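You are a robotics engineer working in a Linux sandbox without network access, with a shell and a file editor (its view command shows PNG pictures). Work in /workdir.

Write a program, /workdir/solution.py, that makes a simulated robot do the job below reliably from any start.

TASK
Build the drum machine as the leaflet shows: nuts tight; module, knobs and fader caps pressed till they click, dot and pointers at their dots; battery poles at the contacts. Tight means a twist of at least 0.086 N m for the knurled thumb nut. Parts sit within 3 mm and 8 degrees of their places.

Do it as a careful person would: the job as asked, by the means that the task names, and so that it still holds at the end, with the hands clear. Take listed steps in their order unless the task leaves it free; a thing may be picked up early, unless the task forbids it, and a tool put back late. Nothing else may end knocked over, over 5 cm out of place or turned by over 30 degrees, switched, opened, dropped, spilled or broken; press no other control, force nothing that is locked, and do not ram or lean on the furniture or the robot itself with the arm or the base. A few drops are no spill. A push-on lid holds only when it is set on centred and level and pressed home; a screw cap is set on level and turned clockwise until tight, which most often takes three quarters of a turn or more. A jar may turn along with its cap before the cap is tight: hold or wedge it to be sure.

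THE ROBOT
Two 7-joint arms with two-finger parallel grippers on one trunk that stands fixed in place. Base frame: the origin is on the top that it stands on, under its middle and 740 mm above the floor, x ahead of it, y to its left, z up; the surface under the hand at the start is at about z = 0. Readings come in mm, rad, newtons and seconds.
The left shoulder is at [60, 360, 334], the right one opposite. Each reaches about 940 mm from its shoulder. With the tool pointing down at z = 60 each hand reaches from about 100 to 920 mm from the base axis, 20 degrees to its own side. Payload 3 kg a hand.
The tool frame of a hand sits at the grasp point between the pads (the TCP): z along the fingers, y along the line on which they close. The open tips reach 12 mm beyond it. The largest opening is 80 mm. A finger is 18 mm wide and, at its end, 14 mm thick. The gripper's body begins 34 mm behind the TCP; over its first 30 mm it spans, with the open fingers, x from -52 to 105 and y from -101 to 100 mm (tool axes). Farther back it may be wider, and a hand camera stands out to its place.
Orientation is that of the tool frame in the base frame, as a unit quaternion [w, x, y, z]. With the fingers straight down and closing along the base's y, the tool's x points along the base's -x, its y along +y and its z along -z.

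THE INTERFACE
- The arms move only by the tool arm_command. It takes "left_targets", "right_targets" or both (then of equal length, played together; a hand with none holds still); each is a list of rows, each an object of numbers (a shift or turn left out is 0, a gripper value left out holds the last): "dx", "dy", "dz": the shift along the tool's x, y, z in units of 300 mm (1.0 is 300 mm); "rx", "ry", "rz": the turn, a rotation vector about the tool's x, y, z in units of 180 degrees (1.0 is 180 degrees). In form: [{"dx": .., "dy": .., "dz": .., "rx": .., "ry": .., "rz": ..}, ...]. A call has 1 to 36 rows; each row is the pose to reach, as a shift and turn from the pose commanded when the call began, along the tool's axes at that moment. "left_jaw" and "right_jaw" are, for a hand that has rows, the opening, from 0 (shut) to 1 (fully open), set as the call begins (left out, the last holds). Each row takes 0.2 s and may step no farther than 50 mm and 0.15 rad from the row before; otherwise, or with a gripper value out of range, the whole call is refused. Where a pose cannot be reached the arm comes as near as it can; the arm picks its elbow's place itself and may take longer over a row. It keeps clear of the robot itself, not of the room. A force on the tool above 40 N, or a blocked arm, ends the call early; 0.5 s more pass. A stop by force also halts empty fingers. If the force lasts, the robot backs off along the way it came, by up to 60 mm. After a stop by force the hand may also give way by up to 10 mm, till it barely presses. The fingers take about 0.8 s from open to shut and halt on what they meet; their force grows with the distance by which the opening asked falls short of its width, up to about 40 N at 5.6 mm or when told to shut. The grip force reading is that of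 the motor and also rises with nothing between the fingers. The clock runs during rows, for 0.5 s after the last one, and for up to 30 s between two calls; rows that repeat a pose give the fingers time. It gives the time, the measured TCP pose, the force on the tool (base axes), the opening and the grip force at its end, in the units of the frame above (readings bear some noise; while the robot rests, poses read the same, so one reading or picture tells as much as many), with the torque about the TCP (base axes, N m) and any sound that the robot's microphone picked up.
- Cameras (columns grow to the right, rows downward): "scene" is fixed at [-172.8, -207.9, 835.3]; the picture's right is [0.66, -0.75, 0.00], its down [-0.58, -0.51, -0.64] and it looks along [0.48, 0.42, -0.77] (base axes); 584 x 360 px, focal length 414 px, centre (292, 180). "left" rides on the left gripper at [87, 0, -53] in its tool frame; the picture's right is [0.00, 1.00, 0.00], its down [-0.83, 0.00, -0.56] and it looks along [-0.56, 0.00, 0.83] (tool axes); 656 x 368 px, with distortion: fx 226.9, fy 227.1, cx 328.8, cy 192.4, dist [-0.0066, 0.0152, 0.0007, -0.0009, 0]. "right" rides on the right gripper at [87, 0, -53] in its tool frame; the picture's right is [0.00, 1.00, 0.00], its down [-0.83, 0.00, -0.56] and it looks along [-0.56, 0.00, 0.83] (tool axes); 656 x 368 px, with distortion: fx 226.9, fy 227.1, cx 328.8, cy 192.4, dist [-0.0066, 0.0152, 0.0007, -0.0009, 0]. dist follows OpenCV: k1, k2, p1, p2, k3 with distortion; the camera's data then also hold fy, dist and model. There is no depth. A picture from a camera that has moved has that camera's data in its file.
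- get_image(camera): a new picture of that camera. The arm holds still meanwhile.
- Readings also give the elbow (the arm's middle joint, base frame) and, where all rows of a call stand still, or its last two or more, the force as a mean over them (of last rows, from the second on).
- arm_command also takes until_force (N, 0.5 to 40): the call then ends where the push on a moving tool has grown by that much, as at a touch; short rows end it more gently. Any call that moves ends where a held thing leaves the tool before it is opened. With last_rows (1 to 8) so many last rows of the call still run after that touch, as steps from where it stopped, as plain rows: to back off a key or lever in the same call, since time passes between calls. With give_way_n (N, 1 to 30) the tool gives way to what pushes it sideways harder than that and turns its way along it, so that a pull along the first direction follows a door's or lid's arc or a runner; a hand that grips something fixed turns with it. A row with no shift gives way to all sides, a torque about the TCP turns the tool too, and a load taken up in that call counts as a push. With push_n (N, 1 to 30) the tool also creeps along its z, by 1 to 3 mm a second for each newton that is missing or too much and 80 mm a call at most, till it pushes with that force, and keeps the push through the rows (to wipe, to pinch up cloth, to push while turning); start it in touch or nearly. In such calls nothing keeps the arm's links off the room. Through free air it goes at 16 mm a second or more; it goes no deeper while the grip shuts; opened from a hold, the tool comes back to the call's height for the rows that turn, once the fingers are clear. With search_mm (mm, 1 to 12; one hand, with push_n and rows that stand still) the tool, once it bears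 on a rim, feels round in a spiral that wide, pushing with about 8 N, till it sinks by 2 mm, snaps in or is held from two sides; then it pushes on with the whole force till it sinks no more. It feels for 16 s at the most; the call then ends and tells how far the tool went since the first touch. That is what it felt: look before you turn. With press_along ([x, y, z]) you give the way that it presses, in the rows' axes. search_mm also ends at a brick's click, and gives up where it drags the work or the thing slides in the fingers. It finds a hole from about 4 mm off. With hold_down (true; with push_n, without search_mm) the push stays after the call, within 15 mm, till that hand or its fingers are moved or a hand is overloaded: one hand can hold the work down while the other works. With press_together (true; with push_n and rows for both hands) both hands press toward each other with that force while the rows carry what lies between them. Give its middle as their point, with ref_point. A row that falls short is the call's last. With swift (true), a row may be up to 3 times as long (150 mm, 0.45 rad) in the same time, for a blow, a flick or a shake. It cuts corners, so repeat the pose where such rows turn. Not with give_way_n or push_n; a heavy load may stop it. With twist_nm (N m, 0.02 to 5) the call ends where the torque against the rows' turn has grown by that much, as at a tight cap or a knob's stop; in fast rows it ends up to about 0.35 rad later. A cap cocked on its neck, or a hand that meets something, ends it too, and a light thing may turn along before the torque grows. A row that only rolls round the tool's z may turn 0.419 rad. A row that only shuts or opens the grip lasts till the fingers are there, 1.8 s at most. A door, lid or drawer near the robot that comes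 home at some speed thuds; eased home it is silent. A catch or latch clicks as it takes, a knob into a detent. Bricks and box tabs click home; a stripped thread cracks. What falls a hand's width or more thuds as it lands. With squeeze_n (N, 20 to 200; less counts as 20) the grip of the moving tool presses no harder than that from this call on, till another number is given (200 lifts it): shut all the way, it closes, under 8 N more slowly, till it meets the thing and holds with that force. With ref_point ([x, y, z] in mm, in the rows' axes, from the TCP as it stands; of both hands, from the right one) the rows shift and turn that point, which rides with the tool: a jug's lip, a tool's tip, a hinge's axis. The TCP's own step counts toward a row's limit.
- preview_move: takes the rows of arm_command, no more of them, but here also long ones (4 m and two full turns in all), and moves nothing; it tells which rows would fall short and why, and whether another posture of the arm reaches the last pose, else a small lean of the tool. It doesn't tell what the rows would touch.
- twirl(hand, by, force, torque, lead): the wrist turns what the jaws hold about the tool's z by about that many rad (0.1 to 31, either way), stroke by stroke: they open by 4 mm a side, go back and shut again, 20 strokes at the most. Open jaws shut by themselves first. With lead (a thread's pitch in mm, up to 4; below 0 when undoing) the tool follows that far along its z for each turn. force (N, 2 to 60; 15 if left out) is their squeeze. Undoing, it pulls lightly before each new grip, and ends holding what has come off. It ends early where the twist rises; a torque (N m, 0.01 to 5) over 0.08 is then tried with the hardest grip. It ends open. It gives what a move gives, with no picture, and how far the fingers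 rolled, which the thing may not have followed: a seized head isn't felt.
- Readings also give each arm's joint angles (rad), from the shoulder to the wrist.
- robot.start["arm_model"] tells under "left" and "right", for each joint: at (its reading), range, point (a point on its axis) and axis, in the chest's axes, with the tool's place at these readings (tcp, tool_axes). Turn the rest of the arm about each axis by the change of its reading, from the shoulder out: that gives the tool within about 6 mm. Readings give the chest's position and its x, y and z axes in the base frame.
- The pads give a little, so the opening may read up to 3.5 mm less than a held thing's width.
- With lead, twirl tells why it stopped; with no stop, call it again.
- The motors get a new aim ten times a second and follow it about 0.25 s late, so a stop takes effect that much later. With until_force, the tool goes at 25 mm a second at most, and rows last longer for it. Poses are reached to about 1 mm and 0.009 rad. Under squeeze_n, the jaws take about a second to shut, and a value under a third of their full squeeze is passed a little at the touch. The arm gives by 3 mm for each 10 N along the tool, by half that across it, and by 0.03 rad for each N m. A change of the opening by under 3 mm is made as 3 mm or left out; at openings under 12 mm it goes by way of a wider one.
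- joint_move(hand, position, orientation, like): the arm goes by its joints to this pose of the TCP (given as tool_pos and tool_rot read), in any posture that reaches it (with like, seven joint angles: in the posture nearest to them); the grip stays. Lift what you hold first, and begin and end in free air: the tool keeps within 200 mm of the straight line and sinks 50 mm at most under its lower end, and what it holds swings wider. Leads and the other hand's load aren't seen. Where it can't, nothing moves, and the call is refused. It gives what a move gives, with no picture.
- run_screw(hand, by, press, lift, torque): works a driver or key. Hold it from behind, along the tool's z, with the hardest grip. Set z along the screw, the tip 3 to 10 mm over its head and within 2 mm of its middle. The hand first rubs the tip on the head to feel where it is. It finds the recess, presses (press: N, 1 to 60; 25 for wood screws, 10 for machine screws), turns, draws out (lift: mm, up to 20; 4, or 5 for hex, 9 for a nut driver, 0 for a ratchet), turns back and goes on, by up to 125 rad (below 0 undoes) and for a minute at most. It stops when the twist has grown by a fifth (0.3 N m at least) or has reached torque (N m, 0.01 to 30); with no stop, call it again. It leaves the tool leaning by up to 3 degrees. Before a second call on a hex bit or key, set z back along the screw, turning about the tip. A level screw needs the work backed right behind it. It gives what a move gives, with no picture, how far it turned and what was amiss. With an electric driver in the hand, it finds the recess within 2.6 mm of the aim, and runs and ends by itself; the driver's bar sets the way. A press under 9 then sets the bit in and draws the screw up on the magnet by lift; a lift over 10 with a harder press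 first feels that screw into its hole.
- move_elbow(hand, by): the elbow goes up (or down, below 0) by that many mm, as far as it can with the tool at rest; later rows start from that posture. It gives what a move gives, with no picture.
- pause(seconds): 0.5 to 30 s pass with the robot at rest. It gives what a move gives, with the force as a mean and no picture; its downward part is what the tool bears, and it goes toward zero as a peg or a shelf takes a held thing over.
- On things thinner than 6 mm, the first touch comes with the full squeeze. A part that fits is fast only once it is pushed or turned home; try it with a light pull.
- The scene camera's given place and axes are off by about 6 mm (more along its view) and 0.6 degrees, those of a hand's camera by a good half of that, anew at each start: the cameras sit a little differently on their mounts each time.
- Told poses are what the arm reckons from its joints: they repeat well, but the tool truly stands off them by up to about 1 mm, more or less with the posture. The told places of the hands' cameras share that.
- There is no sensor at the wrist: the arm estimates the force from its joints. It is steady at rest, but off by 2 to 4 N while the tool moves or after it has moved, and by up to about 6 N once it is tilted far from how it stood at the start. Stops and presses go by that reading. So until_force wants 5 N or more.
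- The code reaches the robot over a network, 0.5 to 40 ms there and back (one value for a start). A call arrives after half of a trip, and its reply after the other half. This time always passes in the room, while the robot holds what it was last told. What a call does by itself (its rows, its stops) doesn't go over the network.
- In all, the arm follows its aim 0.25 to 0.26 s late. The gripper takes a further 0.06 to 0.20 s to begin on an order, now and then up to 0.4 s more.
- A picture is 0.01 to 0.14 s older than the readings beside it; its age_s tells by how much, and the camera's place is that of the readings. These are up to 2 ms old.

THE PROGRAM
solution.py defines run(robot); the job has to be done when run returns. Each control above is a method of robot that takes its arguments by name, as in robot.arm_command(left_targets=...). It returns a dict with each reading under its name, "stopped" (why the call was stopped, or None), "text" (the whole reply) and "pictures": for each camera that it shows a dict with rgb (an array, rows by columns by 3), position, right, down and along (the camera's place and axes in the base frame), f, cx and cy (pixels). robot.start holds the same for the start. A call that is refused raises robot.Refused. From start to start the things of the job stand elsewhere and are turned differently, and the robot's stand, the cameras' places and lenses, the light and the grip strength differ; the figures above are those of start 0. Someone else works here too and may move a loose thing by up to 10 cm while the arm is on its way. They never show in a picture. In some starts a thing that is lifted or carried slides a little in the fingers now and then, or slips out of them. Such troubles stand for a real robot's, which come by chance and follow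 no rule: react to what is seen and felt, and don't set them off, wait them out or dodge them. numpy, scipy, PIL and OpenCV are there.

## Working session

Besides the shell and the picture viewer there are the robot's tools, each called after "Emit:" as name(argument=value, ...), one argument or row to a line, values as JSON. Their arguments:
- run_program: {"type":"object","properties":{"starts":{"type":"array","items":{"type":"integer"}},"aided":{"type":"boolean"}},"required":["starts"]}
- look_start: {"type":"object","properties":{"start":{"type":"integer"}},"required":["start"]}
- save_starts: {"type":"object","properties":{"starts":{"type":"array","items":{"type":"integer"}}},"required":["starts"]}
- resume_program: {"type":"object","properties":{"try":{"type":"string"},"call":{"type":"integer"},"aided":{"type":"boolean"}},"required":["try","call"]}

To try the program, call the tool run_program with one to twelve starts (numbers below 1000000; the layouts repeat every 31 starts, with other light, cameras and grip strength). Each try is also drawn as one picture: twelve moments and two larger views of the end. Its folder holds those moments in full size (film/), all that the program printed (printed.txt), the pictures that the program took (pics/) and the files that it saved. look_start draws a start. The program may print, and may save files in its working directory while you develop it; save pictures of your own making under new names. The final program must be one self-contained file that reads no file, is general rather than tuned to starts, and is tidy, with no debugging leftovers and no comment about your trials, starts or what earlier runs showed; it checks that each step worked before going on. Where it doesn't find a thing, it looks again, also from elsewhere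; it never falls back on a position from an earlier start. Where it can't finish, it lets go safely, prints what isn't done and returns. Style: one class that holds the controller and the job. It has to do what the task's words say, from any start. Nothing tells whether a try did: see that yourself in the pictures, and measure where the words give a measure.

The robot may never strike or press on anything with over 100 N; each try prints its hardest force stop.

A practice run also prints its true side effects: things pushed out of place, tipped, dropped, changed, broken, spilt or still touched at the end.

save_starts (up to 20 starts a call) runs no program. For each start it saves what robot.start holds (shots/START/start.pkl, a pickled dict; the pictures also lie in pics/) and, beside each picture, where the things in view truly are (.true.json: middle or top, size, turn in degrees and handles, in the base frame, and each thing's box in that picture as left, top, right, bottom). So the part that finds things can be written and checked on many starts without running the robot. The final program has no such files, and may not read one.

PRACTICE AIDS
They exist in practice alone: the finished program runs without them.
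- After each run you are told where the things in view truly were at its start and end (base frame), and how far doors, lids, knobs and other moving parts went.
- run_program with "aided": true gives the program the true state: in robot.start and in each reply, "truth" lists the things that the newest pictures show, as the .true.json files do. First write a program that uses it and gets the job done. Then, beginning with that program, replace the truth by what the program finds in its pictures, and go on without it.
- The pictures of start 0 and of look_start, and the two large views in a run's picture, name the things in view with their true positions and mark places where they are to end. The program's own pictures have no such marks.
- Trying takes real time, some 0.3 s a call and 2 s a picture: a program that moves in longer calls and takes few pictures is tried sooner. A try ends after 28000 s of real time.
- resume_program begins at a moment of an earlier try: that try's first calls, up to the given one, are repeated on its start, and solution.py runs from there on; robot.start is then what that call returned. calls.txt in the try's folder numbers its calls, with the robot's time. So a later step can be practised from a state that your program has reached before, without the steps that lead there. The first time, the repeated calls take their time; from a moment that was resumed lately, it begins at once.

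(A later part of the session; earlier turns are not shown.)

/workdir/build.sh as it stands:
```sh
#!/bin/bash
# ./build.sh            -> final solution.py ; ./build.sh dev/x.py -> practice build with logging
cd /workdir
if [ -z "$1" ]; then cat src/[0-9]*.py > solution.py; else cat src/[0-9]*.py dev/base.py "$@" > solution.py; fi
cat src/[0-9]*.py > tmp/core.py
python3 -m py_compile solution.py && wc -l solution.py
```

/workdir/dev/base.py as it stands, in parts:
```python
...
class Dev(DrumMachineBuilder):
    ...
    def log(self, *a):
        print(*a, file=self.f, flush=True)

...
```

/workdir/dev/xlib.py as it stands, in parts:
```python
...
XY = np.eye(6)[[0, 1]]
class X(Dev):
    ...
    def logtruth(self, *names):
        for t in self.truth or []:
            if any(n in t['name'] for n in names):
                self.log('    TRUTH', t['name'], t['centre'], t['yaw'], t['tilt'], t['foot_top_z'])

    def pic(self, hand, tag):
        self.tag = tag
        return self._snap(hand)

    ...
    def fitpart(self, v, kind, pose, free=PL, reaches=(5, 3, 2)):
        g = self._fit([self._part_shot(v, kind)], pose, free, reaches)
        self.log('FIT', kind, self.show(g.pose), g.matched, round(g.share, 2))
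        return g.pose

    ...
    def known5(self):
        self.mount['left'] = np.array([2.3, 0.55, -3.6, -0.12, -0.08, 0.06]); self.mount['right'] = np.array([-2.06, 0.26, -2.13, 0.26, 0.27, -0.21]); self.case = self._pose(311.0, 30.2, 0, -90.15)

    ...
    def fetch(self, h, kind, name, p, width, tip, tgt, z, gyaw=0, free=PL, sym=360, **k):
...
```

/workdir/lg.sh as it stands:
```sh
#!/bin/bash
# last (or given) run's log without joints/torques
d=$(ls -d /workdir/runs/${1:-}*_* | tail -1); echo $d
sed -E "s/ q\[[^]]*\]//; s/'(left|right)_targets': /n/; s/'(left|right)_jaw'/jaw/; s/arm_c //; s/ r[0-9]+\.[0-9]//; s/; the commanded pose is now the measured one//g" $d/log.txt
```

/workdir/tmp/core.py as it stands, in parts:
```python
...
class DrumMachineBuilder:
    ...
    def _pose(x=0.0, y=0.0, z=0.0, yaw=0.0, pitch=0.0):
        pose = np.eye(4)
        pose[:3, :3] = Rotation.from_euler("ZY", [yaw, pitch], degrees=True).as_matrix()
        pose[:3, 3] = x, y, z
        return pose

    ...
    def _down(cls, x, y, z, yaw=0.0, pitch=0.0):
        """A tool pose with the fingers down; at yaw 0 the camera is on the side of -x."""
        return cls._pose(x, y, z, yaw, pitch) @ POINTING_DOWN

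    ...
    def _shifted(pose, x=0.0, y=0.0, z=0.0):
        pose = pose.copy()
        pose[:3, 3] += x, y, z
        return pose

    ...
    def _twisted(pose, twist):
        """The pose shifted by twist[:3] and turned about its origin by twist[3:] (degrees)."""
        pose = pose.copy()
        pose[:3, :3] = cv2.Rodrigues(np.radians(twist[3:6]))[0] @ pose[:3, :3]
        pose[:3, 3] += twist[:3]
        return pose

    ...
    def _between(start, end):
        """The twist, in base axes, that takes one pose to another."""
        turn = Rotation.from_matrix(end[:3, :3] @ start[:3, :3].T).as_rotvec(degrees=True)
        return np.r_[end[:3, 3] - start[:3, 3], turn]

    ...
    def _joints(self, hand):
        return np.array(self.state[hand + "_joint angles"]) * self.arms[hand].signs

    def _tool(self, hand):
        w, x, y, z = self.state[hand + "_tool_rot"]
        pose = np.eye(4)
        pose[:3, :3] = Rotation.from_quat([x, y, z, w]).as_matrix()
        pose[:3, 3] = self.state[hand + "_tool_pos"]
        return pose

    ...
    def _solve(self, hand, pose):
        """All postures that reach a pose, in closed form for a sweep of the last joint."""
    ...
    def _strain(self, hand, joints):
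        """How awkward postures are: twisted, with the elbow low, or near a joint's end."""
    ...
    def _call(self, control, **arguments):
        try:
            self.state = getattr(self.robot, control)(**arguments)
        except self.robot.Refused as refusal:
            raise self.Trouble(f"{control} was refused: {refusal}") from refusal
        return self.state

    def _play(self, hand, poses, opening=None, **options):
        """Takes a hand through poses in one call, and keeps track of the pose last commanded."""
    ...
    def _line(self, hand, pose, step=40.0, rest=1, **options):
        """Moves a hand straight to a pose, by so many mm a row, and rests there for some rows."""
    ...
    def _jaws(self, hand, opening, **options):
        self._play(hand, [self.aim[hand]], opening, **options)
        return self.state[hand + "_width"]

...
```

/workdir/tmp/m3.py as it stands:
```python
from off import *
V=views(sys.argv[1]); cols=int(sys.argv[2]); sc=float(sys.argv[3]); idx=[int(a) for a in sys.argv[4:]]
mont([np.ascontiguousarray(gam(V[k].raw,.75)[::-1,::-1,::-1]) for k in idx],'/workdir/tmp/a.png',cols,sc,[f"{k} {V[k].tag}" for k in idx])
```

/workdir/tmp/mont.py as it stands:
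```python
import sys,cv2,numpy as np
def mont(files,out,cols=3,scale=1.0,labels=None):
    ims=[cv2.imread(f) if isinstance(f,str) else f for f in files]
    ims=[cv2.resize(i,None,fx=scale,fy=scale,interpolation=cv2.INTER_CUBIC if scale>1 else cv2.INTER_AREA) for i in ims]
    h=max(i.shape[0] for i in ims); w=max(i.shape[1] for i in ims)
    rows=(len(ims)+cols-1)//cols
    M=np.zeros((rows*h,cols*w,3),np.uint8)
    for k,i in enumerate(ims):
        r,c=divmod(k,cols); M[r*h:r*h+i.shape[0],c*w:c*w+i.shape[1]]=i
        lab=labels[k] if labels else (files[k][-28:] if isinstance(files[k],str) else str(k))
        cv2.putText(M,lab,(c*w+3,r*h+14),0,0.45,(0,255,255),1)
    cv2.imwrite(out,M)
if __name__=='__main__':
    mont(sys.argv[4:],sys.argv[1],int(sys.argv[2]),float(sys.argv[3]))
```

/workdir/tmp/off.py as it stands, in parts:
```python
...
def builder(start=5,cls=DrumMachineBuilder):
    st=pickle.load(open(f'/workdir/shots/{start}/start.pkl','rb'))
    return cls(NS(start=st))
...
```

```bash
cd /workdir; ./lg.sh; python3 tmp/m3.py 21 3 0.8 0 3 4 5 6 7 8 9 11 12 13 14 15 16 17
```

```text
/workdir/runs/021_start5
  #1 r {n2} -> [384.9 -62.8 137.9] y62.0 t0.4 F[0.9, -0.7, -0.5] T[0.0, 0.12, -0.15] w26.9 g0.0 t424  
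  #2 joint r {} -> [481.3   4.  120.1] y-161.0 t0.2 F[-0.8, -1.5, -1.9] T[0.13, -0.08, -0.04] w26.9 g0.0 t428  
  #3 r {n3, jaw: 38.3} -> [480.6   4.3  55.1] y-161.1 t0.2 F[0.6, -0.8, -0.4] T[0.0, 0.1, -0.03] w38.0 g0.1 t429  
  #4 pic 0 right knob hover
FIT knob [480.83   3.44   0.  ] y19.0 t0.0 43 0.98
  #5 r {n2} -> [481.4   3.4  17.3] y-161.0 t0.2 F[-0.4, 0.1, 1.3] T[-0.03, -0.12, 0.04] w38.0 g0.1 t430  
  #6 pic 1 right knob before grip
  #7 r {n1, jaw: 0.0} -> [481.2   3.2  17.1] y-160.9 t0.3 F[0.3, -0.3, 0.7] T[0.0, 0.06, -0.04] w18.2 g32.2 t431  
  #8 pic 2 right knob gripped
  #9 r {n3} -> [480.5   3.2  96.8] y-161.0 t0.2 F[-0.6, -0.5, -0.1] T[-0.13, 0.06, -0.05] w18.2 g32.2 t432  
  #10 pic 3 right knob lifted
  #11 joint r {} -> [379.2  11.9 116.7] y90.2 t0.4 F[0.2, 0.0, -0.5] T[-0.08, -0.02, -0.02] w18.2 g31.8 t436  
  #12 r {n2} -> [379.1  11.8  82.2] y90.2 t0.4 F[0.8, -0.6, 0.2] T[-0.01, -0.03, 0.0] w18.2 g32.4 t437  
  #13 pic 4 right knob over seat
  #14 r {n2} -> [378.8  11.6  71.7] y90.2 t0.4 F[-0.2, -0.9, -0.1] T[0.01, -0.06, 0.01] w18.2 g32.2 t438  
  err [-0.2  -0.18 14.6  -0.12  0.01  0.2 ]
  #15 pic 5 right knob near
FIT plate [311.15  29.13  36.  ] y-90.1 t0.0 293 0.9
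  #16 r {n3} -> [378.9  11.9  70.2] y90.2 t0.4 F[0.1, 0.0, -0.3] T[-0.09, 0.01, 0.0] w18.2 g32.2 t439  
  err [-0.1   0.12 13.1  -0.12  0.01  0.2 ]
  #17 r {n3} -> [378.7  11.9  68.1] y90.3 t0.4 F[0.0, -0.7, -0.4] T[-0.02, 0.0, 0.0] w18.2 g32.1 t440  
  err [-0.3   0.12 11.   -0.12  0.01  0.36]
  #18 r {n3} -> [378.8  11.6  66. ] y90.2 t0.5 F[-0.2, -2.3, -1.1] T[0.09, 0.07, -0.04] w18.2 g31.8 t441  
  err [-0.25 -0.18  8.9  -0.12  0.17  0.2 ]
  #19 r {n3} -> [378.6  11.8  64.1] y90.2 t0.4 F[0.1, -1.3, -1.1] T[0.05, 0.02, -0.04] w18.2 g32.4 t442  
  err [-0.4   0.02  7.   -0.12  0.01  0.2 ]
  #20 r {n3} -> [378.7  11.7  62. ] y90.2 t0.4 F[-0.1, -1.2, -0.8] T[0.06, 0.02, -0.03] w18.2 g32.0 t444  
  err [-0.3  -0.08  4.9  -0.12  0.01  0.2 ]
  #21 r {n3} -> [378.7  11.6  59.9] y90.2 t0.4 F[0.0, -1.0, -0.5] T[0.06, 0.02, 0.03] w18.2 g31.7 t445  
  err [-0.3  -0.18  2.8  -0.12  0.01  0.2 ]
  #22 r {n3} -> [378.5  11.6  58.5] y90.2 t0.4 F[0.3, -0.9, -0.5] T[0.05, 0.03, 0.02] w18.2 g31.7 t446  
  err [-0.5  -0.18  1.4  -0.12  0.01  0.2 ]
  #23 r {n3} -> [378.6  11.6  58.4] y90.2 t0.4 F[-0.7, -2.3, 4.3] T[0.04, 0.03, 0.03] w18.2 g31.9 t447  
  err [-0.4  -0.18  1.3  -0.12  0.01  0.2 ]
  #24 pic 6 right knob on
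    TRUTH black pointer knob [379.0, 12.0, 50.0] -90.0 0 [41.0, 58.0]
    TRUTH black pointer knob [461.0, -60.0, 9.0] -101.0 0 [0.0, 17.0]
  #25 r {'push_n': 10, n10} -> [378.5  11.6  58.3] y90.2 t0.4 F[-2.6, -4.3, 9.8] T[0.04, 0.04, 0.03] w18.2 g32.1 t450  
  err [-0.5  -0.18  1.2  -0.12  0.01  0.2 ]
  #26 r {'push_n': 15, n10} -> [378.6  11.6  58.2] y90.2 t0.3 F[-3.8, -6.0, 14.8] T[0.03, 0.07, 0.02] w18.2 g32.1 t452  
  err [-0.43 -0.16  1.1  -0.04  0.09  0.2 ]
  #27 r {'push_n': 20, n10} -> [378.5  11.5  57.1] y90.2 t0.3 F[-5.0, -7.6, 20.2] T[0.02, 0.14, 0.03] w18.2 g32.6 t455  heard: snap
  err [-0.53 -0.26  0.   -0.04  0.09  0.2 ]
  #28 pic 7 right knob pressed
    TRUTH black pointer knob [379.0, 12.0, 49.0] -90.0 0 [40.0, 57.0]
    TRUTH black pointer knob [461.0, -60.0, 9.0] -101.0 0 [0.0, 17.0]
  #29 r {n1, jaw: 26.0} -> [378.5  11.5  57. ] y90.2 t0.3 F[0.5, -1.0, -0.5] T[0.09, 0.07, 0.03] w26.2 g0.1 t456  
  #30 r {n2} -> [379.3  11.   89.2] y90.2 t0.3 F[1.7, -0.6, -0.8] T[-0.02, 0.2, 0.05] w26.2 g0.1 t457  
  #31 pic 8 right knob left
    TRUTH black pointer knob [379.0, 12.0, 49.0] -90.0 0 [40.0, 57.0]
    TRUTH black pointer knob [461.0, -60.0, 9.0] -101.0 0 [0.0, 17.0]
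  #32 r {n2} -> [379.3  11.4 119.2] y90.2 t0.3 F[1.3, -0.5, -0.4] T[-0.04, 0.04, -0.02] w26.2 g0.1 t458  
  #33 joint r {} -> [ 423.3 -153.9  120.5] y116.1 t0.1 F[-0.4, -1.7, 0.5] T[0.06, -0.03, -0.16] w26.2 g0.1 t460  
  #34 r {n3, jaw: 33.0} -> [ 423.1 -154.2   55.5] y116.1 t0.1 F[1.0, -0.4, 0.1] T[-0.12, 0.08, -0.04] w33.1 g0.0 t461  
  #35 pic 9 right cap hover
FIT cap [ 422.81 -154.23    0.  ] y117.2 t0.0 46 0.96
  #36 r {n3} -> [ 422.7 -154.4   14.9] y117.1 t0.1 F[0.6, -1.3, 0.0] T[0.08, 0.11, 0.03] w33.1 g0.1 t462  
  #37 pic 10 right cap before grip
  #38 r {n1, jaw: 0.0} -> [ 422.6 -154.5   14.8] y117.1 t0.1 F[0.7, -1.5, -0.1] T[0.09, 0.13, 0.03] w12.7 g31.9 t463  
  #39 pic 11 right cap gripped
  #40 r {n3} -> [ 422.7 -154.4   94.8] y117.1 t0.1 F[-0.4, -1.8, -1.6] T[0.16, 0.1, 0.01] w12.7 g32.0 t464  
  #41 pic 12 right cap lifted
  #42 joint r {} -> [323.2 -57.5 114.6] y90.0 t0.3 F[1.6, -1.8, -1.2] T[0.12, 0.15, -0.02] w12.7 g31.6 t466  
  #43 r {n2} -> [322.9 -57.1  77. ] y90.0 t0.3 F[-0.5, -2.4, -0.1] T[0.12, -0.05, -0.02] w12.7 g31.9 t467  
  #44 pic 13 right cap over seat
  #45 r {n2} -> [323.  -56.9  66. ] y89.5 t0.3 F[0.1, -1.2, 0.3] T[-0.05, 0.04, -0.08] w12.7 g32.3 t468  
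  err [ 0.17  0.08 11.2  -0.02  0.18 -0.19]
  #46 pic 14 right cap near
FIT plate [311.2   28.64  36.  ] y-90.1 t0.0 141 0.72
  #47 r {n3} -> [323.  -56.8  64.9] y89.5 t0.3 F[0.0, -1.1, 1.0] T[-0.09, 0.05, -0.1] w12.7 g32.4 t469  
  err [ 0.17  0.18 10.1  -0.02  0.18 -0.19]
  #48 r {n3} -> [322.9 -57.1  63.2] y89.5 t0.3 F[-0.2, -1.2, 1.9] T[-0.13, 0.1, -0.09] w12.7 g32.5 t470  
  err [ 0.07 -0.12  8.4  -0.02  0.18 -0.19]
  #49 r {n3} -> [322.6 -56.9  61. ] y89.5 t0.3 F[-1.7, -1.8, 1.6] T[-0.12, 0.12, -0.1] w12.7 g32.1 t472  
  err [-0.23  0.08  6.2  -0.02  0.18 -0.19]
  #50 r {n3} -> [322.5 -57.2  59. ] y89.5 t0.3 F[0.1, -0.9, 0.7] T[-0.13, 0.14, -0.09] w12.7 g32.0 t473  
  err [-0.33 -0.22  4.2  -0.02  0.18 -0.19]
  #51 r {n3} -> [322.4 -57.4  56.8] y89.5 t0.3 F[0.3, -1.2, 0.1] T[-0.08, 0.07, -0.07] w12.7 g32.6 t474  
  err [-0.43 -0.42  2.   -0.02  0.18 -0.19]
  #52 r {n3} -> [322.3 -57.1  55.7] y89.5 t0.1 F[0.3, -1.3, 3.2] T[-0.07, 0.1, -0.09] w12.7 g32.1 t475  
  err [-0.49 -0.12  0.9  -0.02  0.02 -0.19]
  #53 r {n3} -> [322.4 -57.1  55.6] y89.5 t0.1 F[-0.9, -2.5, 8.9] T[-0.08, 0.11, -0.09] w12.7 g32.0 t476  
  err [-0.39 -0.12  0.8  -0.02  0.02 -0.19]
  #54 pic 15 right cap on
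    TRUTH fader cap [323.0, -56.0, 48.0] -90.0 0 [41.0, 55.0]
  #55 r {'push_n': 10, n10} -> [322.1 -57.4  54.5] y89.8 t0.2 F[-3.2, -5.9, 10.2] T[-0.08, 0.0, 0.03] w12.7 g32.2 t479  heard: snap
  err [-0.71 -0.44 -0.3  -0.1   0.1   0.13]
  #56 pic 16 right cap pressed
    TRUTH fader cap [322.0, -57.0, 47.0] -90.0 0 [40.0, 54.0]
  #57 r {n1, jaw: 22.0} -> [322.  -57.5  54.4] y89.9 t0.0 F[0.5, -1.3, 0.5] T[-0.02, 0.07, -0.09] w22.8 g0.1 t480  
  #58 r {n2} -> [322.6 -57.3  92. ] y89.9 t0.0 F[1.7, -0.5, -0.7] T[-0.08, 0.11, -0.03] w22.8 g0.1 t481  
  #59 pic 17 right cap left
    TRUTH fader cap [322.0, -57.0, 47.0] -90.0 0 [40.0, 54.0]
    TRUTH fader cap [491.0, -148.0, 7.0] -97.0 0 [0.0, 14.0]
real time 79 cpu 1 calls 59
```

View /workdir/tmp/a.png

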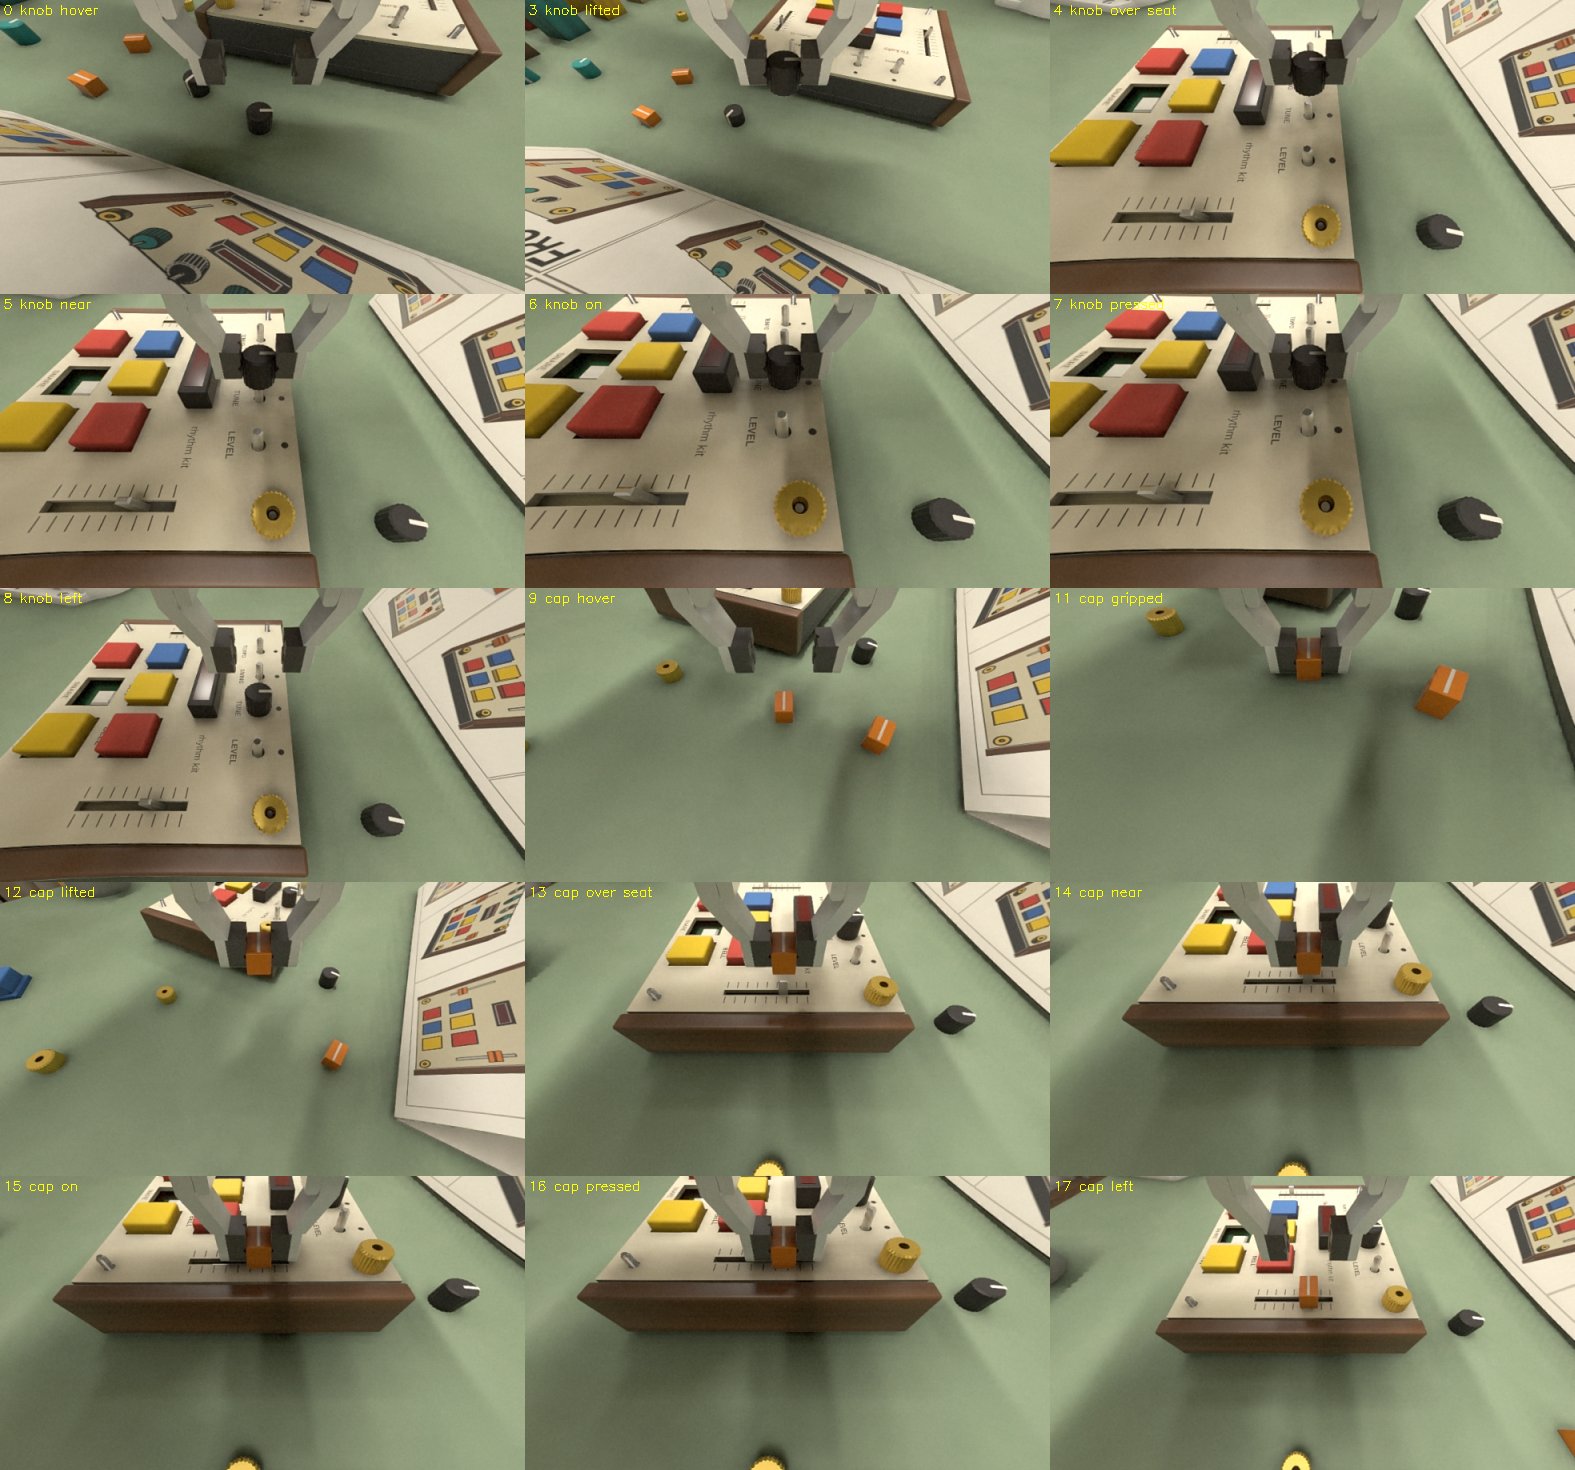

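```bash
cd /workdir
cat > dev/e11.py <<'EOF'


class E(X):
    def tol(self, h, held, tgt, z0, z1, errs):
        for e in errs:
            t = tgt @ self._pose(*e)
            self._line(h, self._shifted(t @ np.linalg.inv(held), z=z0))
            self.log('TOL', e, 'err', self._between(tgt, self._tool(h) @ held))
            self._line(h, self._shifted(t @ np.linalg.inv(held), z=z1), step=2, rest=2)
            self.log('   -> err', self._between(tgt, self._tool(h) @ held))
            self._line(h, self._shifted(t @ np.linalg.inv(held), z=z0))

    def roll(self, h, deg, opening, wait, dz=0, **k):
        n = int(np.ceil(abs(deg) / 23.5)); a = self.aim[h]
        return self._play(h, [a] * wait + [self._twisted(a, np.array([0, 0, dz, 0, 0, deg * (i + 1) / n])) for i in range(n)], opening, **k)

    def main(self):
        self.known5(); h = 'right'
        self.case = self._pose(311.0, 29.6, 0, -90.15)
        self._line(h, self._shifted(self.aim[h], z=40))
        p = self._pose(315, -161, 0, 180)
        tgt = self.case @ self._pose(92, -75, 43.5, 270)
        held = self.fetch(h, 'nut', 'nut', p, 17.4, 3, tgt, 8, free=XY, sym=0)
        self.tol(h, held, tgt, 8, 0, [(1, 0), (-1, 0), (0, 1), (0, -1), (2, 0), (-2, 0), (0, 0)])
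        self._line(h, self._shifted(tgt @ np.linalg.inv(held), z=-1.5), step=3, rest=2)
        for k in range(10):
            q7 = self._joints(h)[6]
            lo, hi = self.arms[h].limits[6] + [0.25, -0.25]
            self.log('q7', q7, lo, hi)
            r = self.roll(h, -np.degrees(hi - q7) if self.sign > 0 else -np.degrees(q7 - lo), 0, 4 if k else 0)
            a = self._call('pause', seconds=0.5)['right_torque'][2]
            self._jaws(h, 26)
            b = self._call('pause', seconds=0.5)['right_torque'][2]
            self.pic(h, 'nut'); self.log('TORQUE', round(a - b, 2), [(t['centre'], t['yaw'], t['foot_top_z']) for t in self.truth if ('nut' in t['name'] and t['centre'][2] > 20 and t['centre'][0] < 300) or 'case' in t['name']])
            if k == 0: self._line(h, self._shifted(self.aim[h], z=-2))
            self.roll(h, np.degrees(hi - lo), None, 0)
    sign = 1


JOB = E
EOF
./build.sh dev/xlib.py dev/e11.py; python3 - <<'EOF'
import sys; sys.path.insert(0,'/workdir/tmp')
from off import *
b=builder()
for yaw in (0,30,180):
    qs=b._solve('right',b._down(236,-62,57,yaw)); print(yaw,qs[b._strain('right',qs).argmin()])
print(b.arms['right'].limits)
EOF
```

```text
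671 solution.py
0 [ 1.05  0.15 -0.01  2.87  0.01  0.13  1.03]
30 [ 1.04  0.15 -0.    2.87  0.    0.13  0.51]
180 [ 1.04  0.15 -0.    2.87  0.    0.13 -2.11]
[[-2.86  2.86]
 [-1.73  1.73]
 [-2.86  2.86]
 [ 0.1   3.04]
 [-2.86  2.86]
 [-0.58  3.12]
 [-3.65  2.08]]
```

Emit:
resume_program(
  try="019_start5",
  call=302,
  aided=true,
)

```text
start 5: the program ran to its end; ended at 570 s after 97 calls; force stops 0; side effects: none; picture: runs/022_start5/film.png
truly, at the start (base frame, mm): drum machine case middle [310.0, 31.0, 26.0], turned -90.0 degrees; square battery middle [477.0, 198.0, 9.0], turned 57.0 degrees; red drum pad middle [259.0, -200.0, 9.0], turned -8.0 degrees; blue drum pad middle [153.0, -231.0, 9.0], turned 45.0 degrees; yellow drum pad middle [148.0, -18.0, 9.0], turned 89.0 degrees; blue drum pad middle [235.0, -140.0, 9.0], turned 112.0 degrees; yellow drum pad middle [344.0, -243.0, 9.0], turned -2.0 degrees; red drum pad middle [527.0, -225.0, 9.0], turned 11.0 degrees; face plate middle [275.0, 324.0, 9.0], turned -35.0 degrees; sound module middle [539.0, 363.0, 8.0], turned -86.0 degrees; knurled thumb nut middle [315.0, -161.0, 6.0], turned 88.0 degrees; knurled thumb nut middle [536.0, -362.0, 6.0], turned 61.0 degrees; knurled thumb nut middle [281.0, -261.0, 6.0], turned 92.0 degrees; knurled thumb nut middle [375.0, -163.0, 6.0], turned 127.0 degrees; black pointer knob middle [481.0, 4.0, 9.0], turned 19.0 degrees; teal pointer knob middle [451.0, -274.0, 9.0], turned 102.0 degrees
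truly, at the end (base frame, mm): drum machine case middle [310.0, 29.0, 26.0], turned -90.0 degrees; red drum pad middle [292.0, -13.0, 37.0], turned 0.0 degrees; blue drum pad middle [153.0, -231.0, 9.0], turned 45.0 degrees; yellow drum pad middle [293.0, 30.0, 37.0], turned 89.0 degrees; blue drum pad middle [293.0, 72.0, 37.0], turned 90.0 degrees; yellow drum pad middle [246.0, -13.0, 37.0], turned 0.0 degrees; red drum pad middle [247.0, 73.0, 37.0], turned 0.0 degrees; face plate middle [311.0, 29.0, 45.0], turned -90.0 degrees; knurled thumb nut middle [235.0, -62.0, 45.0], turned 50.0 degrees; knurled thumb nut middle [281.0, -261.0, 6.0], turned 92.0 degrees; knurled thumb nut middle [385.0, -63.0, 45.0], turned 107.0 degrees; black pointer knob middle [481.0, 4.0, 9.0], turned 19.0 degrees; teal pointer knob middle [451.0, -274.0, 9.0], turned 102.0 degrees; black pointer knob middle [461.0, -60.0, 9.0], turned -101.0 degrees; fader cap middle [423.0, -154.0, 7.0], turned -64.0 degrees; fader cap middle [491.0, -148.0, 7.0], turned -97.0 degrees
truly, parts that move: flat card box right lid wing turns from 90 (shut) to 0 (open) degrees: 0 at the start, 0 to 0 on the way, 0 at the end
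```

```bash
cd /workdir; ./lg.sh
```

```text
/workdir/runs/022_start5
  #1 r {n2} -> [384.9 -62.8 137.9] y62.0 t0.4 F[0.9, -0.7, -0.5] T[0.0, 0.12, -0.15] w26.9 g0.0 t424  
  #2 joint r {} -> [ 315.3 -160.8  120.5] y179.9 t0.3 F[0.7, -1.9, -0.2] T[0.16, 0.11, -0.03] w26.9 g0.0 t427  
  #3 r {n3, jaw: 37.4} -> [ 314.6 -161.    54.7] y179.9 t0.3 F[0.1, -1.1, 1.1] T[0.14, 0.1, 0.05] w36.8 g0.0 t429  
  #4 pic 0 right nut hover
FIT nut [ 314.71 -161.31    0.  ] y180.0 t0.0 23 0.61
  #5 r {n3} -> [ 314.3 -161.4   14.5] y179.9 t0.3 F[0.8, -0.8, 0.2] T[0.07, 0.15, 0.0] w36.8 g0.1 t430  
  #6 pic 1 right nut before grip
  #7 r {n1, jaw: 0.0} -> [ 314.2 -161.5   14.4] y179.9 t0.3 F[0.7, -1.0, 0.2] T[0.08, 0.14, 0.01] w17.0 g31.8 t431  
  #8 pic 2 right nut gripped
  #9 r {n3} -> [ 314.4 -161.5   95. ] y179.9 t0.1 F[0.0, -0.1, -0.5] T[-0.11, 0.16, -0.03] w17.0 g32.2 t432  
  #10 pic 3 right nut lifted
  #11 joint r {} -> [235.5 -62.1 118.4] y179.9 t0.3 F[1.3, -1.5, -0.4] T[0.17, 0.21, -0.13] w17.0 g32.0 t434  
  #12 r {n3} -> [234.8 -62.1  75.7] y179.9 t0.3 F[0.8, -1.0, -1.5] T[0.1, 0.14, -0.03] w17.0 g32.3 t435  
  #13 pic 4 right nut over seat
  #14 r {n2} -> [234.9 -62.1  65.7] y179.9 t0.3 F[0.4, -1.4, -0.5] T[0.01, 0.06, 0.01] w17.0 g32.2 t436  
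  err [-0.38  0.02  7.8  -0.11  0.11  0.15]
  #15 r {n2} -> [234.8 -62.2  65.7] y179.9 t0.3 F[0.4, -1.4, -0.5] T[0.01, 0.06, 0.01] w17.0 g31.9 t437  
TOL (1, 0) err [-0.48 -0.08  7.8  -0.11  0.11  0.15]
  #16 r {n6} -> [234.6 -62.   57.8] y179.9 t0.3 F[1.5, 0.1, -1.0] T[0.0, 0.05, 0.03] w17.0 g31.7 t438  
   -> err [-0.65  0.14 -0.1  -0.   -0.    0.15]
  #17 r {n2} -> [234.1 -62.2  66.2] y179.9 t0.3 F[0.7, -1.2, -1.8] T[0.03, 0.1, -0.16] w17.0 g32.1 t439  
  #18 r {n2} -> [236.3 -62.1  66. ] y179.9 t0.3 F[0.6, -1.6, -1.7] T[0.06, 0.07, -0.11] w17.0 g32.3 t440  
TOL (-1, 0) err [ 1.02  0.02  8.1  -0.11  0.11  0.15]
  #19 r {n6} -> [236.4 -61.5  60.7] y179.9 t0.3 F[0.5, -4.5, 8.4] T[0.07, 0.26, -0.11] w17.0 g32.1 t442  
   -> err [ 1.12  0.62  2.8  -0.11  0.11  0.15]
  #20 r {n2} -> [236.2 -62.3  65.9] y179.9 t0.3 F[1.2, -2.9, -0.7] T[0.16, 0.12, -0.18] w17.0 g32.0 t443  
  #21 r {n2} -> [235.3 -63.3  65.8] y179.9 t0.3 F[1.1, -2.7, -0.8] T[0.16, 0.12, -0.15] w17.0 g32.1 t444  
TOL (0, 1) err [ 0.02 -1.18  7.9  -0.11  0.11  0.15]
  #22 r {n6} -> [235.  -63.3  58. ] y179.9 t0.3 F[-1.0, -2.9, 2.4] T[0.15, 0.13, -0.04] w17.0 g32.3 t446  
   -> err [-0.28 -1.18  0.1  -0.11  0.11  0.15]
  #23 r {n2} -> [235.1 -63.1  65.9] y179.9 t0.3 F[1.4, -1.0, -1.1] T[0.04, 0.03, -0.15] w17.0 g31.9 t446  
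  #24 r {n2} -> [234.9 -61.1  65.9] y179.9 t0.3 F[1.1, -0.9, -1.0] T[0.05, 0.0, -0.14] w17.0 g32.0 t447  
TOL (0, -1) err [-0.38  1.02  8.   -0.11  0.11  0.15]
  #25 r {n6} -> [235.2 -60.8  60.6] y179.9 t0.3 F[-0.3, -3.6, 8.0] T[0.03, -0.03, -0.11] w17.0 g32.0 t449  
   -> err [-0.08  1.32  2.7  -0.11  0.11  0.15]
  #26 r {n2} -> [235.5 -61.4  65.8] y179.8 t0.3 F[1.0, -0.5, -1.0] T[0.0, 0.02, -0.21] w17.0 g32.1 t450  
  #27 r {n2} -> [233.2 -62.1  65.7] y179.9 t0.3 F[2.0, -0.5, -0.2] T[0.02, 0.07, -0.17] w17.0 g32.0 t451  
TOL (2, 0) err [-2.08  0.02  7.8  -0.11  0.11  0.15]
  #28 r {n6} -> [233.5 -61.6  60.7] y179.9 t0.4 F[2.0, -2.7, 9.8] T[-0.07, 0.14, -0.17] w17.0 g31.8 t453  
   -> err [-1.75  0.52  2.8  -0.11  0.    0.15]
  #29 r {n2} -> [233.1 -62.7  65.9] y179.8 t0.3 F[1.9, 0.4, -0.2] T[-0.15, 0.12, -0.21] w17.0 g31.4 t454  
  #30 r {n2} -> [236.8 -62.2  65.9] y179.9 t0.3 F[1.1, -0.7, 0.1] T[-0.07, -0.03, -0.17] w17.0 g31.9 t454  
TOL (-2, 0) err [ 1.52 -0.08  8.   -0.11  0.11  0.15]
  #31 r {n6} -> [236.9 -62.3  60.8] y179.9 t0.3 F[-0.4, -2.5, 9.4] T[-0.12, -0.03, -0.07] w17.0 g32.2 t456  
   -> err [ 1.62 -0.18  2.9  -0.11  0.11  0.15]
  #32 r {n2} -> [236.7 -61.9  65.8] y179.9 t0.3 F[1.1, -0.1, -1.3] T[-0.05, -0.07, -0.07] w17.0 g31.8 t457  
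  #33 r {n2} -> [235.  -62.1  65.8] y179.9 t0.3 F[1.9, -0.5, -0.8] T[0.04, -0.01, -0.09] w17.0 g31.9 t458  
TOL (0, 0) err [-0.28  0.02  7.9  -0.11  0.11  0.15]
  #34 r {n6} -> [235.1 -62.7  58.1] y179.9 t0.3 F[-1.9, -5.9, 10.5] T[0.0, 0.04, -0.06] w17.0 g32.1 t460  
   -> err [-0.18 -0.58  0.2  -0.11  0.11  0.15]
  #35 r {n2} -> [235.2 -62.1  65.9] y179.8 t0.3 F[1.9, -1.2, -0.7] T[-0.01, 0.04, -0.12] w17.0 g31.9 t461  
  #36 r {n6} -> [235.  -62.6  58. ] y179.9 t0.3 F[-0.3, -3.2, 3.0] T[0.07, 0.01, -0.01] w17.0 g32.2 t462  
q7 -2.053 -3.39774 1.82694
  #37 r {n10, jaw: 0.0} -> [234.1 -62.2  57.6] y-42.7 t0.2 F[-3.6, 0.3, 4.6] T[0.06, 0.18, -0.13] w17.0 g32.0 t465  
  #38 pause r {'seconds': 0.5} -> [234.1 -62.2  57.6] y-42.6 t0.3 F[-4.2, -0.4, 5.1] T[0.08, 0.15, -0.11] w17.0 g32.0 t466  
  #39 r {n1, jaw: 26.0} -> [234.1 -62.2  57.6] y-42.6 t0.2 F[0.7, 0.4, -0.2] T[0.06, 0.14, -0.13] w26.0 g0.0 t468  
  #40 pause r {'seconds': 0.5} -> [234.1 -62.2  57.6] y-42.6 t0.2 F[0.8, 0.3, -0.2] T[0.07, 0.15, -0.13] w26.0 g0.1 t469  
  #41 pic 5 right nut
TORQUE 0.02 [([310.0, 29.0, 26.0], -90.0, [0.0, 52.0]), ([235.0, -62.0, 49.0], -136.0, [43.0, 55.0])]
  #42 r {n2} -> [235.4 -62.1  54.5] y-42.6 t0.2 F[-0.5, -0.6, 0.4] T[0.08, -0.02, -0.14] w26.0 g0.1 t470  
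  #43 r {n13} -> [234.5 -61.7  53.9] y-102.7 t0.3 F[1.0, -1.8, -0.9] T[0.12, 0.18, -0.07] w26.0 g0.1 t473  
q7 -3.145 -3.39774 1.82694
  #44 r {n17, jaw: 0.0} -> [233.7 -62.3  54.3] y-28.1 t0.2 F[-7.2, -1.6, 0.5] T[0.03, -0.17, -0.08] w16.8 g32.2 t477  
  #45 pause r {'seconds': 0.5} -> [233.7 -62.3  54.3] y-28.2 t0.2 F[-6.9, -0.8, -0.3] T[0.02, -0.1, -0.1] w16.8 g31.8 t478  
  #46 r {n1, jaw: 26.0} -> [233.7 -62.3  54.2] y-28.4 t0.3 F[-0.3, -1.1, -1.1] T[-0.01, -0.07, -0.09] w25.8 g0.0 t480  
  #47 pause r {'seconds': 0.5} -> [233.7 -62.3  54.3] y-28.4 t0.2 F[-0.3, -1.2, -1.2] T[0.0, -0.07, -0.09] w25.8 g0.0 t481  
  #48 pic 6 right nut
TORQUE -0.01 [([310.0, 29.0, 26.0], -90.0, [0.0, 52.0]), ([235.0, -63.0, 49.0], -64.0, [43.0, 55.0])]
  #49 r {n13} -> [235.7 -62.2  53.9] y-88.2 t0.0 F[0.2, -1.1, 0.2] T[-0.01, 0.12, 0.01] w25.8 g0.0 t484  
q7 -3.358 -3.39774 1.82694
  #50 r {n17, jaw: 0.0} -> [234.8 -62.9  53.3] y-26.1 t0.3 F[-0.8, -4.2, -1.1] T[0.1, 0.21, -0.15] w17.0 g31.9 t488  
  #51 pause r {'seconds': 0.5} -> [234.8 -62.9  53.3] y-26.1 t0.3 F[0.1, -4.6, -1.0] T[0.06, 0.23, -0.15] w17.0 g31.5 t489  
  #52 r {n1, jaw: 26.0} -> [234.8 -62.8  53.3] y-26.4 t0.3 F[2.1, -1.4, -0.7] T[0.04, 0.22, -0.13] w26.0 g0.0 t491  
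  #53 pause r {'seconds': 0.5} -> [234.8 -62.9  53.2] y-26.4 t0.3 F[2.3, -1.3, -0.7] T[0.02, 0.23, -0.13] w26.0 g0.0 t492  
  #54 pic 7 right nut
TORQUE -0.02 [([311.0, 29.0, 26.0], -90.0, [0.0, 52.0]), ([235.0, -63.0, 48.0], 0.0, [42.0, 54.0])]
  #55 r {n13} -> [235.8 -62.3  53.9] y-86.1 t0.2 F[1.4, -1.4, 0.5] T[0.08, 0.19, -0.02] w26.0 g0.1 t495  
q7 -3.375 -3.39774 1.82694
  #56 r {n17, jaw: 0.0} -> [234.4 -62.8  53.7] y-24.8 t0.1 F[-0.4, -3.5, 1.6] T[0.06, 0.25, -0.18] w17.0 g31.5 t499  
  #57 pause r {'seconds': 0.5} -> [234.4 -62.8  53.7] y-24.7 t0.1 F[-1.0, -4.3, 1.6] T[0.03, 0.21, -0.16] w17.0 g32.3 t500  
  #58 r {n1, jaw: 26.0} -> [235.4 -62.3  54.6] y-24.6 t0.4 F[1.4, -1.0, 1.7] T[-0.12, 0.15, -0.17] w26.0 g0.1 t501  
  #59 pause r {'seconds': 0.5} -> [235.3 -62.4  54.4] y-24.6 t0.2 F[1.4, -1.0, 1.8] T[-0.11, 0.15, -0.17] w26.0 g0.1 t502  
  #60 pic 8 right nut
TORQUE 0.01 [([311.0, 29.0, 26.0], -90.0, [0.0, 52.0]), ([235.0, -63.0, 47.0], 60.0, [41.0, 53.0])]
  #61 r {n13} -> [234.7 -62.4  53.9] y-84.8 t0.2 F[0.8, -0.5, -0.2] T[0.0, 0.01, -0.22] w26.0 g0.1 t505  
q7 -3.37 -3.39774 1.82694
  #62 r {n17, jaw: 0.0} -> [234.6 -62.8  54.1] y-23.3 t0.1 F[-2.5, -4.3, -0.4] T[0.15, 0.12, -0.14] w16.6 g32.3 t510  
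  #63 pause r {'seconds': 0.5} -> [234.6 -62.8  54.1] y-23.2 t0.1 F[-1.9, -4.9, 0.9] T[0.07, 0.18, -0.13] w16.6 g31.9 t511  
  #64 r {n1, jaw: 26.0} -> [234.6 -62.8  54.1] y-23.4 t0.1 F[1.4, -1.9, -0.5] T[0.08, 0.17, -0.16] w26.7 g0.1 t512  
  #65 pause r {'seconds': 0.5} -> [234.6 -62.9  54.1] y-23.4 t0.1 F[1.3, -1.8, -0.7] T[0.07, 0.17, -0.16] w26.7 g0.0 t513  
  #66 pic 9 right nut
TORQUE 0.03 [([311.0, 29.0, 26.0], -90.0, [0.0, 52.0]), ([236.0, -63.0, 47.0], 122.0, [41.0, 53.0])]
  #67 r {n13} -> [235.2 -61.7  54.8] y-82.9 t0.2 F[0.3, -0.6, -0.8] T[-0.03, 0.11, 0.01] w26.7 g0.1 t516  
q7 -3.396 -3.39774 1.82694
  #68 r {n17, jaw: 0.0} -> [234.2 -62.6  53.8] y-23.0 t0.3 F[-1.0, -2.9, 0.4] T[-0.12, 0.08, -0.19] w17.0 g32.0 t520  
  #69 pause r {'seconds': 0.5} -> [234.2 -62.6  53.8] y-22.8 t0.4 F[-1.5, -2.8, 0.4] T[0.08, 0.07, -0.2] w17.0 g31.9 t522  
  #70 r {n1, jaw: 26.0} -> [235.2 -61.9  53.8] y-22.8 t0.4 F[1.7, -0.3, 0.2] T[-0.08, 0.16, -0.16] w26.0 g0.0 t523  
  #71 pause r {'seconds': 0.5} -> [235.2 -61.9  53.8] y-22.8 t0.4 F[1.6, -0.1, 0.2] T[-0.09, 0.16, -0.16] w26.0 g0.1 t524  
  #72 pic 10 right nut
TORQUE -0.04 [([311.0, 29.0, 26.0], -90.0, [0.0, 52.0]), ([236.0, -63.0, 46.0], -178.0, [40.0, 52.0])]
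  #73 r {n13} -> [235.2 -62.7  54.3] y-82.8 t0.4 F[0.5, -1.0, -0.6] T[-0.02, 0.07, -0.1] w26.0 g0.0 t527  
q7 -3.398 -3.39774 1.82694
  #74 r {n17, jaw: 0.0} -> [234.3 -62.6  53.6] y-23.2 t0.3 F[-1.0, -3.4, 0.8] T[0.04, 0.09, -0.19] w17.0 g32.3 t531  
  #75 pause r {'seconds': 0.5} -> [234.3 -62.7  53.6] y-23.2 t0.3 F[-1.5, -3.2, 0.9] T[0.04, 0.13, -0.18] w17.0 g31.9 t532  
  #76 r {n1, jaw: 26.0} -> [234.9 -61.7  54.5] y-22.7 t0.3 F[1.2, -0.9, 1.2] T[-0.02, 0.11, -0.16] w26.0 g0.1 t534  
  #77 pause r {'seconds': 0.5} -> [234.9 -61.7  54.5] y-22.7 t0.3 F[1.1, -0.9, 1.1] T[-0.02, 0.11, -0.16] w26.0 g0.1 t535  
  #78 pic 11 right nut
TORQUE -0.02 [([310.0, 29.0, 26.0], -90.0, [0.0, 52.0]), ([235.0, -63.0, 45.0], -118.0, [39.0, 51.0])]
  #79 r {n13} -> [235.4 -62.2  54.3] y-82.9 t0.5 F[1.2, -1.4, -0.2] T[0.06, 0.1, -0.06] w26.0 g0.1 t538  
q7 -3.367 -3.39774 1.82694
  #80 r {n17, jaw: 0.0} -> [235.4 -63.   54. ] y-21.3 t0.3 F[1.6, -3.6, -0.4] T[0.05, 0.05, -0.04] w16.6 g32.3 t542  
  #81 pause r {'seconds': 0.5} -> [235.4 -62.9  54. ] y-21.3 t0.2 F[1.1, -4.3, -0.4] T[0.05, -0.01, 0.02] w16.6 g32.4 t544  
  #82 r {n1, jaw: 26.0} -> [235.3 -61.8  54.8] y-21.4 t0.2 F[0.4, 0.6, -0.4] T[-0.13, 0.02, -0.03] w26.7 g0.1 t544  
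  #83 pause r {'seconds': 0.5} -> [235.2 -61.9  54.7] y-21.3 t0.2 F[0.5, 0.5, -0.4] T[-0.12, 0.02, -0.03] w26.7 g0.0 t546  
  #84 pic 12 right nut
TORQUE 0.05 [([310.0, 29.0, 26.0], -90.0, [0.0, 52.0]), ([235.0, -62.0, 45.0], 52.0, [39.0, 51.0])]
  #85 r {n13} -> [235.7 -62.3  54.1] y-81.1 t0.2 F[0.6, -1.2, 0.5] T[0.05, 0.09, -0.15] w26.7 g0.2 t549  
q7 -3.431 -3.39774 1.82694
  #86 r {n17, jaw: 0.0} -> [235.5 -62.9  53.7] y-23.1 t0.1 F[2.6, -3.5, 0.0] T[-0.01, 0.08, 0.07] w16.8 g31.9 t553  
  #87 pause r {'seconds': 0.5} -> [235.5 -62.9  53.7] y-23.1 t0.3 F[1.4, -3.7, -0.1] T[0.03, 0.05, 0.01] w16.6 g31.9 t554  
  #88 r {n1, jaw: 26.0} -> [235.3 -61.6  54.9] y-23.1 t0.3 F[1.0, -1.1, 0.1] T[0.08, 0.08, -0.06] w26.7 g0.0 t555  
  #89 pause r {'seconds': 0.5} -> [235.3 -61.7  54.8] y-23.1 t0.3 F[0.9, -1.0, 0.2] T[0.06, 0.08, -0.06] w26.7 g0.1 t556  
  #90 pic 13 right nut
TORQUE 0.07 [([310.0, 29.0, 26.0], -90.0, [0.0, 52.0]), ([235.0, -62.0, 45.0], 51.0, [39.0, 51.0])]
  #91 r {n13} -> [234.9 -61.9  54.4] y-83.1 t0.4 F[0.1, 0.1, -0.4] T[-0.07, 0.02, -0.21] w26.7 g0.0 t559  
q7 -3.356 -3.39774 1.82694
  #92 r {n17, jaw: 0.0} -> [235.4 -62.9  53.6] y-20.7 t0.2 F[1.4, -3.9, -1.0] T[-0.08, 0.07, 0.03] w16.8 g32.5 t564  
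  #93 pause r {'seconds': 0.5} -> [235.5 -62.9  53.7] y-20.9 t0.2 F[1.5, -4.5, -0.9] T[-0.21, 0.12, 0.07] w16.6 g31.7 t565  
  #94 r {n1, jaw: 26.0} -> [235.4 -61.5  54.9] y-20.4 t0.3 F[1.1, -1.8, -1.3] T[0.02, 0.08, -0.04] w26.7 g0.1 t566  
  #95 pause r {'seconds': 0.5} -> [235.4 -61.6  54.8] y-20.4 t0.3 F[1.3, -1.9, -1.4] T[0.03, 0.1, -0.04] w26.7 g0.1 t567  
  #96 pic 14 right nut
TORQUE 0.11 [([310.0, 29.0, 26.0], -90.0, [0.0, 52.0]), ([235.0, -62.0, 45.0], 50.0, [39.0, 51.0])]
  #97 r {n13} -> [235.  -61.8  54.5] y-80.8 t0.6 F[0.2, -1.3, 0.9] T[0.06, -0.01, -0.12] w26.7 g0.0 t570  
real time 310 cpu 1 calls 97
```

```bash
cd /workdir
python3 - <<'EOF'
s=open('/workdir/dev/e11.py').read()
head=s[:s.index('    def main')]
open('/workdir/dev/e12.py','w').write(head+'''    def main(self):
        self.known5(); h = 'right'
        self.case = self._pose(310.7, 29.4, 0, -90.15)
        self._line(h, self._shifted(self.aim[h], z=40))
        p = self._pose(315, -161, 0, 180)
        tgt = self.case @ self._pose(92, -75, 43.5, 270)
        held = self.fetch(h, 'nut', 'nut', p, 17.4, 3, tgt, 8, free=XY, sym=0)
        self._line(h, self._shifted(tgt @ np.linalg.inv(held), 1.5, 1.2, 8))
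        self._line(h, self._shifted(self.aim[h], z=-3))
        self._play(h, [self.aim[h]] * 3, push_n=8, search_mm=3)
        self.log('   -> err', self._between(tgt, self._tool(h) @ held))
        self.pic(h, 'nut'); self.logtruth('nut', 'case')
        stops = 0
        for k in range(12):
            q7 = self._joints(h)[6]
            lo, hi = self.arms[h].limits[6] + [0.25, -0.25]
            r = self.roll(h, -np.degrees(hi - q7), 0, 2 if k else 0, twist_nm=0.1)
            self.pic(h, 'nut'); self.log('   TRUTH', [(t['centre'], t['yaw'], t['foot_top_z']) for t in self.truth if ('nut' in t['name'] and t['centre'][2] > 20 and t['centre'][0] < 300)])
            stops += bool(r['stopped'])
            if k == 0: self.aim[h] = self._tool(h)
            self.roll(h, np.degrees(self._joints(h)[6] - lo), 26, 1, dz=54.5 - self.aim[h][2, 3] if k < 2 else 0)
        self._line(h, self._shifted(self.aim[h], z=50))
        p = self._pose(481, 4, 0, 19)
        tgt = self.case @ self._pose(18, 68, 40)
        held = self.fetch(h, 'knob', 'knob', p, 18.3, 5, tgt, 15, gyaw=180, free=XY, sym=360)
        q = self.fitpart(self.pic(h, 'knob near'), 'plate', self.case @ self._pose(0, 0, 36))
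        tgt = q @ self._pose(18, 68, 4)
        self.tol(h, held, tgt, 14, 8, [(1.2, 0), (0, 1.2), (-1.2, 0), (2, 0), (0, -2), (0, 0, 0, 20)])
        self._line(h, self._shifted(tgt @ self._pose(0, 0, 0, 20) @ np.linalg.inv(held), z=3), step=3)
        self._play(h, [self.aim[h]] * 10, push_n=24); self.pic(h, 'k'); self.logtruth('knob')
        self._line(h, self._twisted(self.aim[h], np.array([0, 0, 9, 0, 0, -20.]))); self.pic(h, 'k'); self.logtruth('knob')
        self._jaws(h, 26)
        self._line(h, self._shifted(self.aim[h], z=60))
        p = self._pose(423, -154, 0, -64 + 180)
        tgt = q @ self._pose(87, 12, 4, 180)
        held = self.fetch(h, 'cap', 'cap', p, 13, 3, tgt, 12, gyaw=0, sym=180)
        self.tol(h, held, tgt, 11, 5, [(1.2, 0), (0, 1.2), (-1.2, 0), (0, -1.2), (2, 0), (0, -2), (0, 2)])
        self.pic(h, 'cap')


JOB = E
''')
EOF
./build.sh dev/xlib.py dev/e12.py
```

```text
688 solution.py
```

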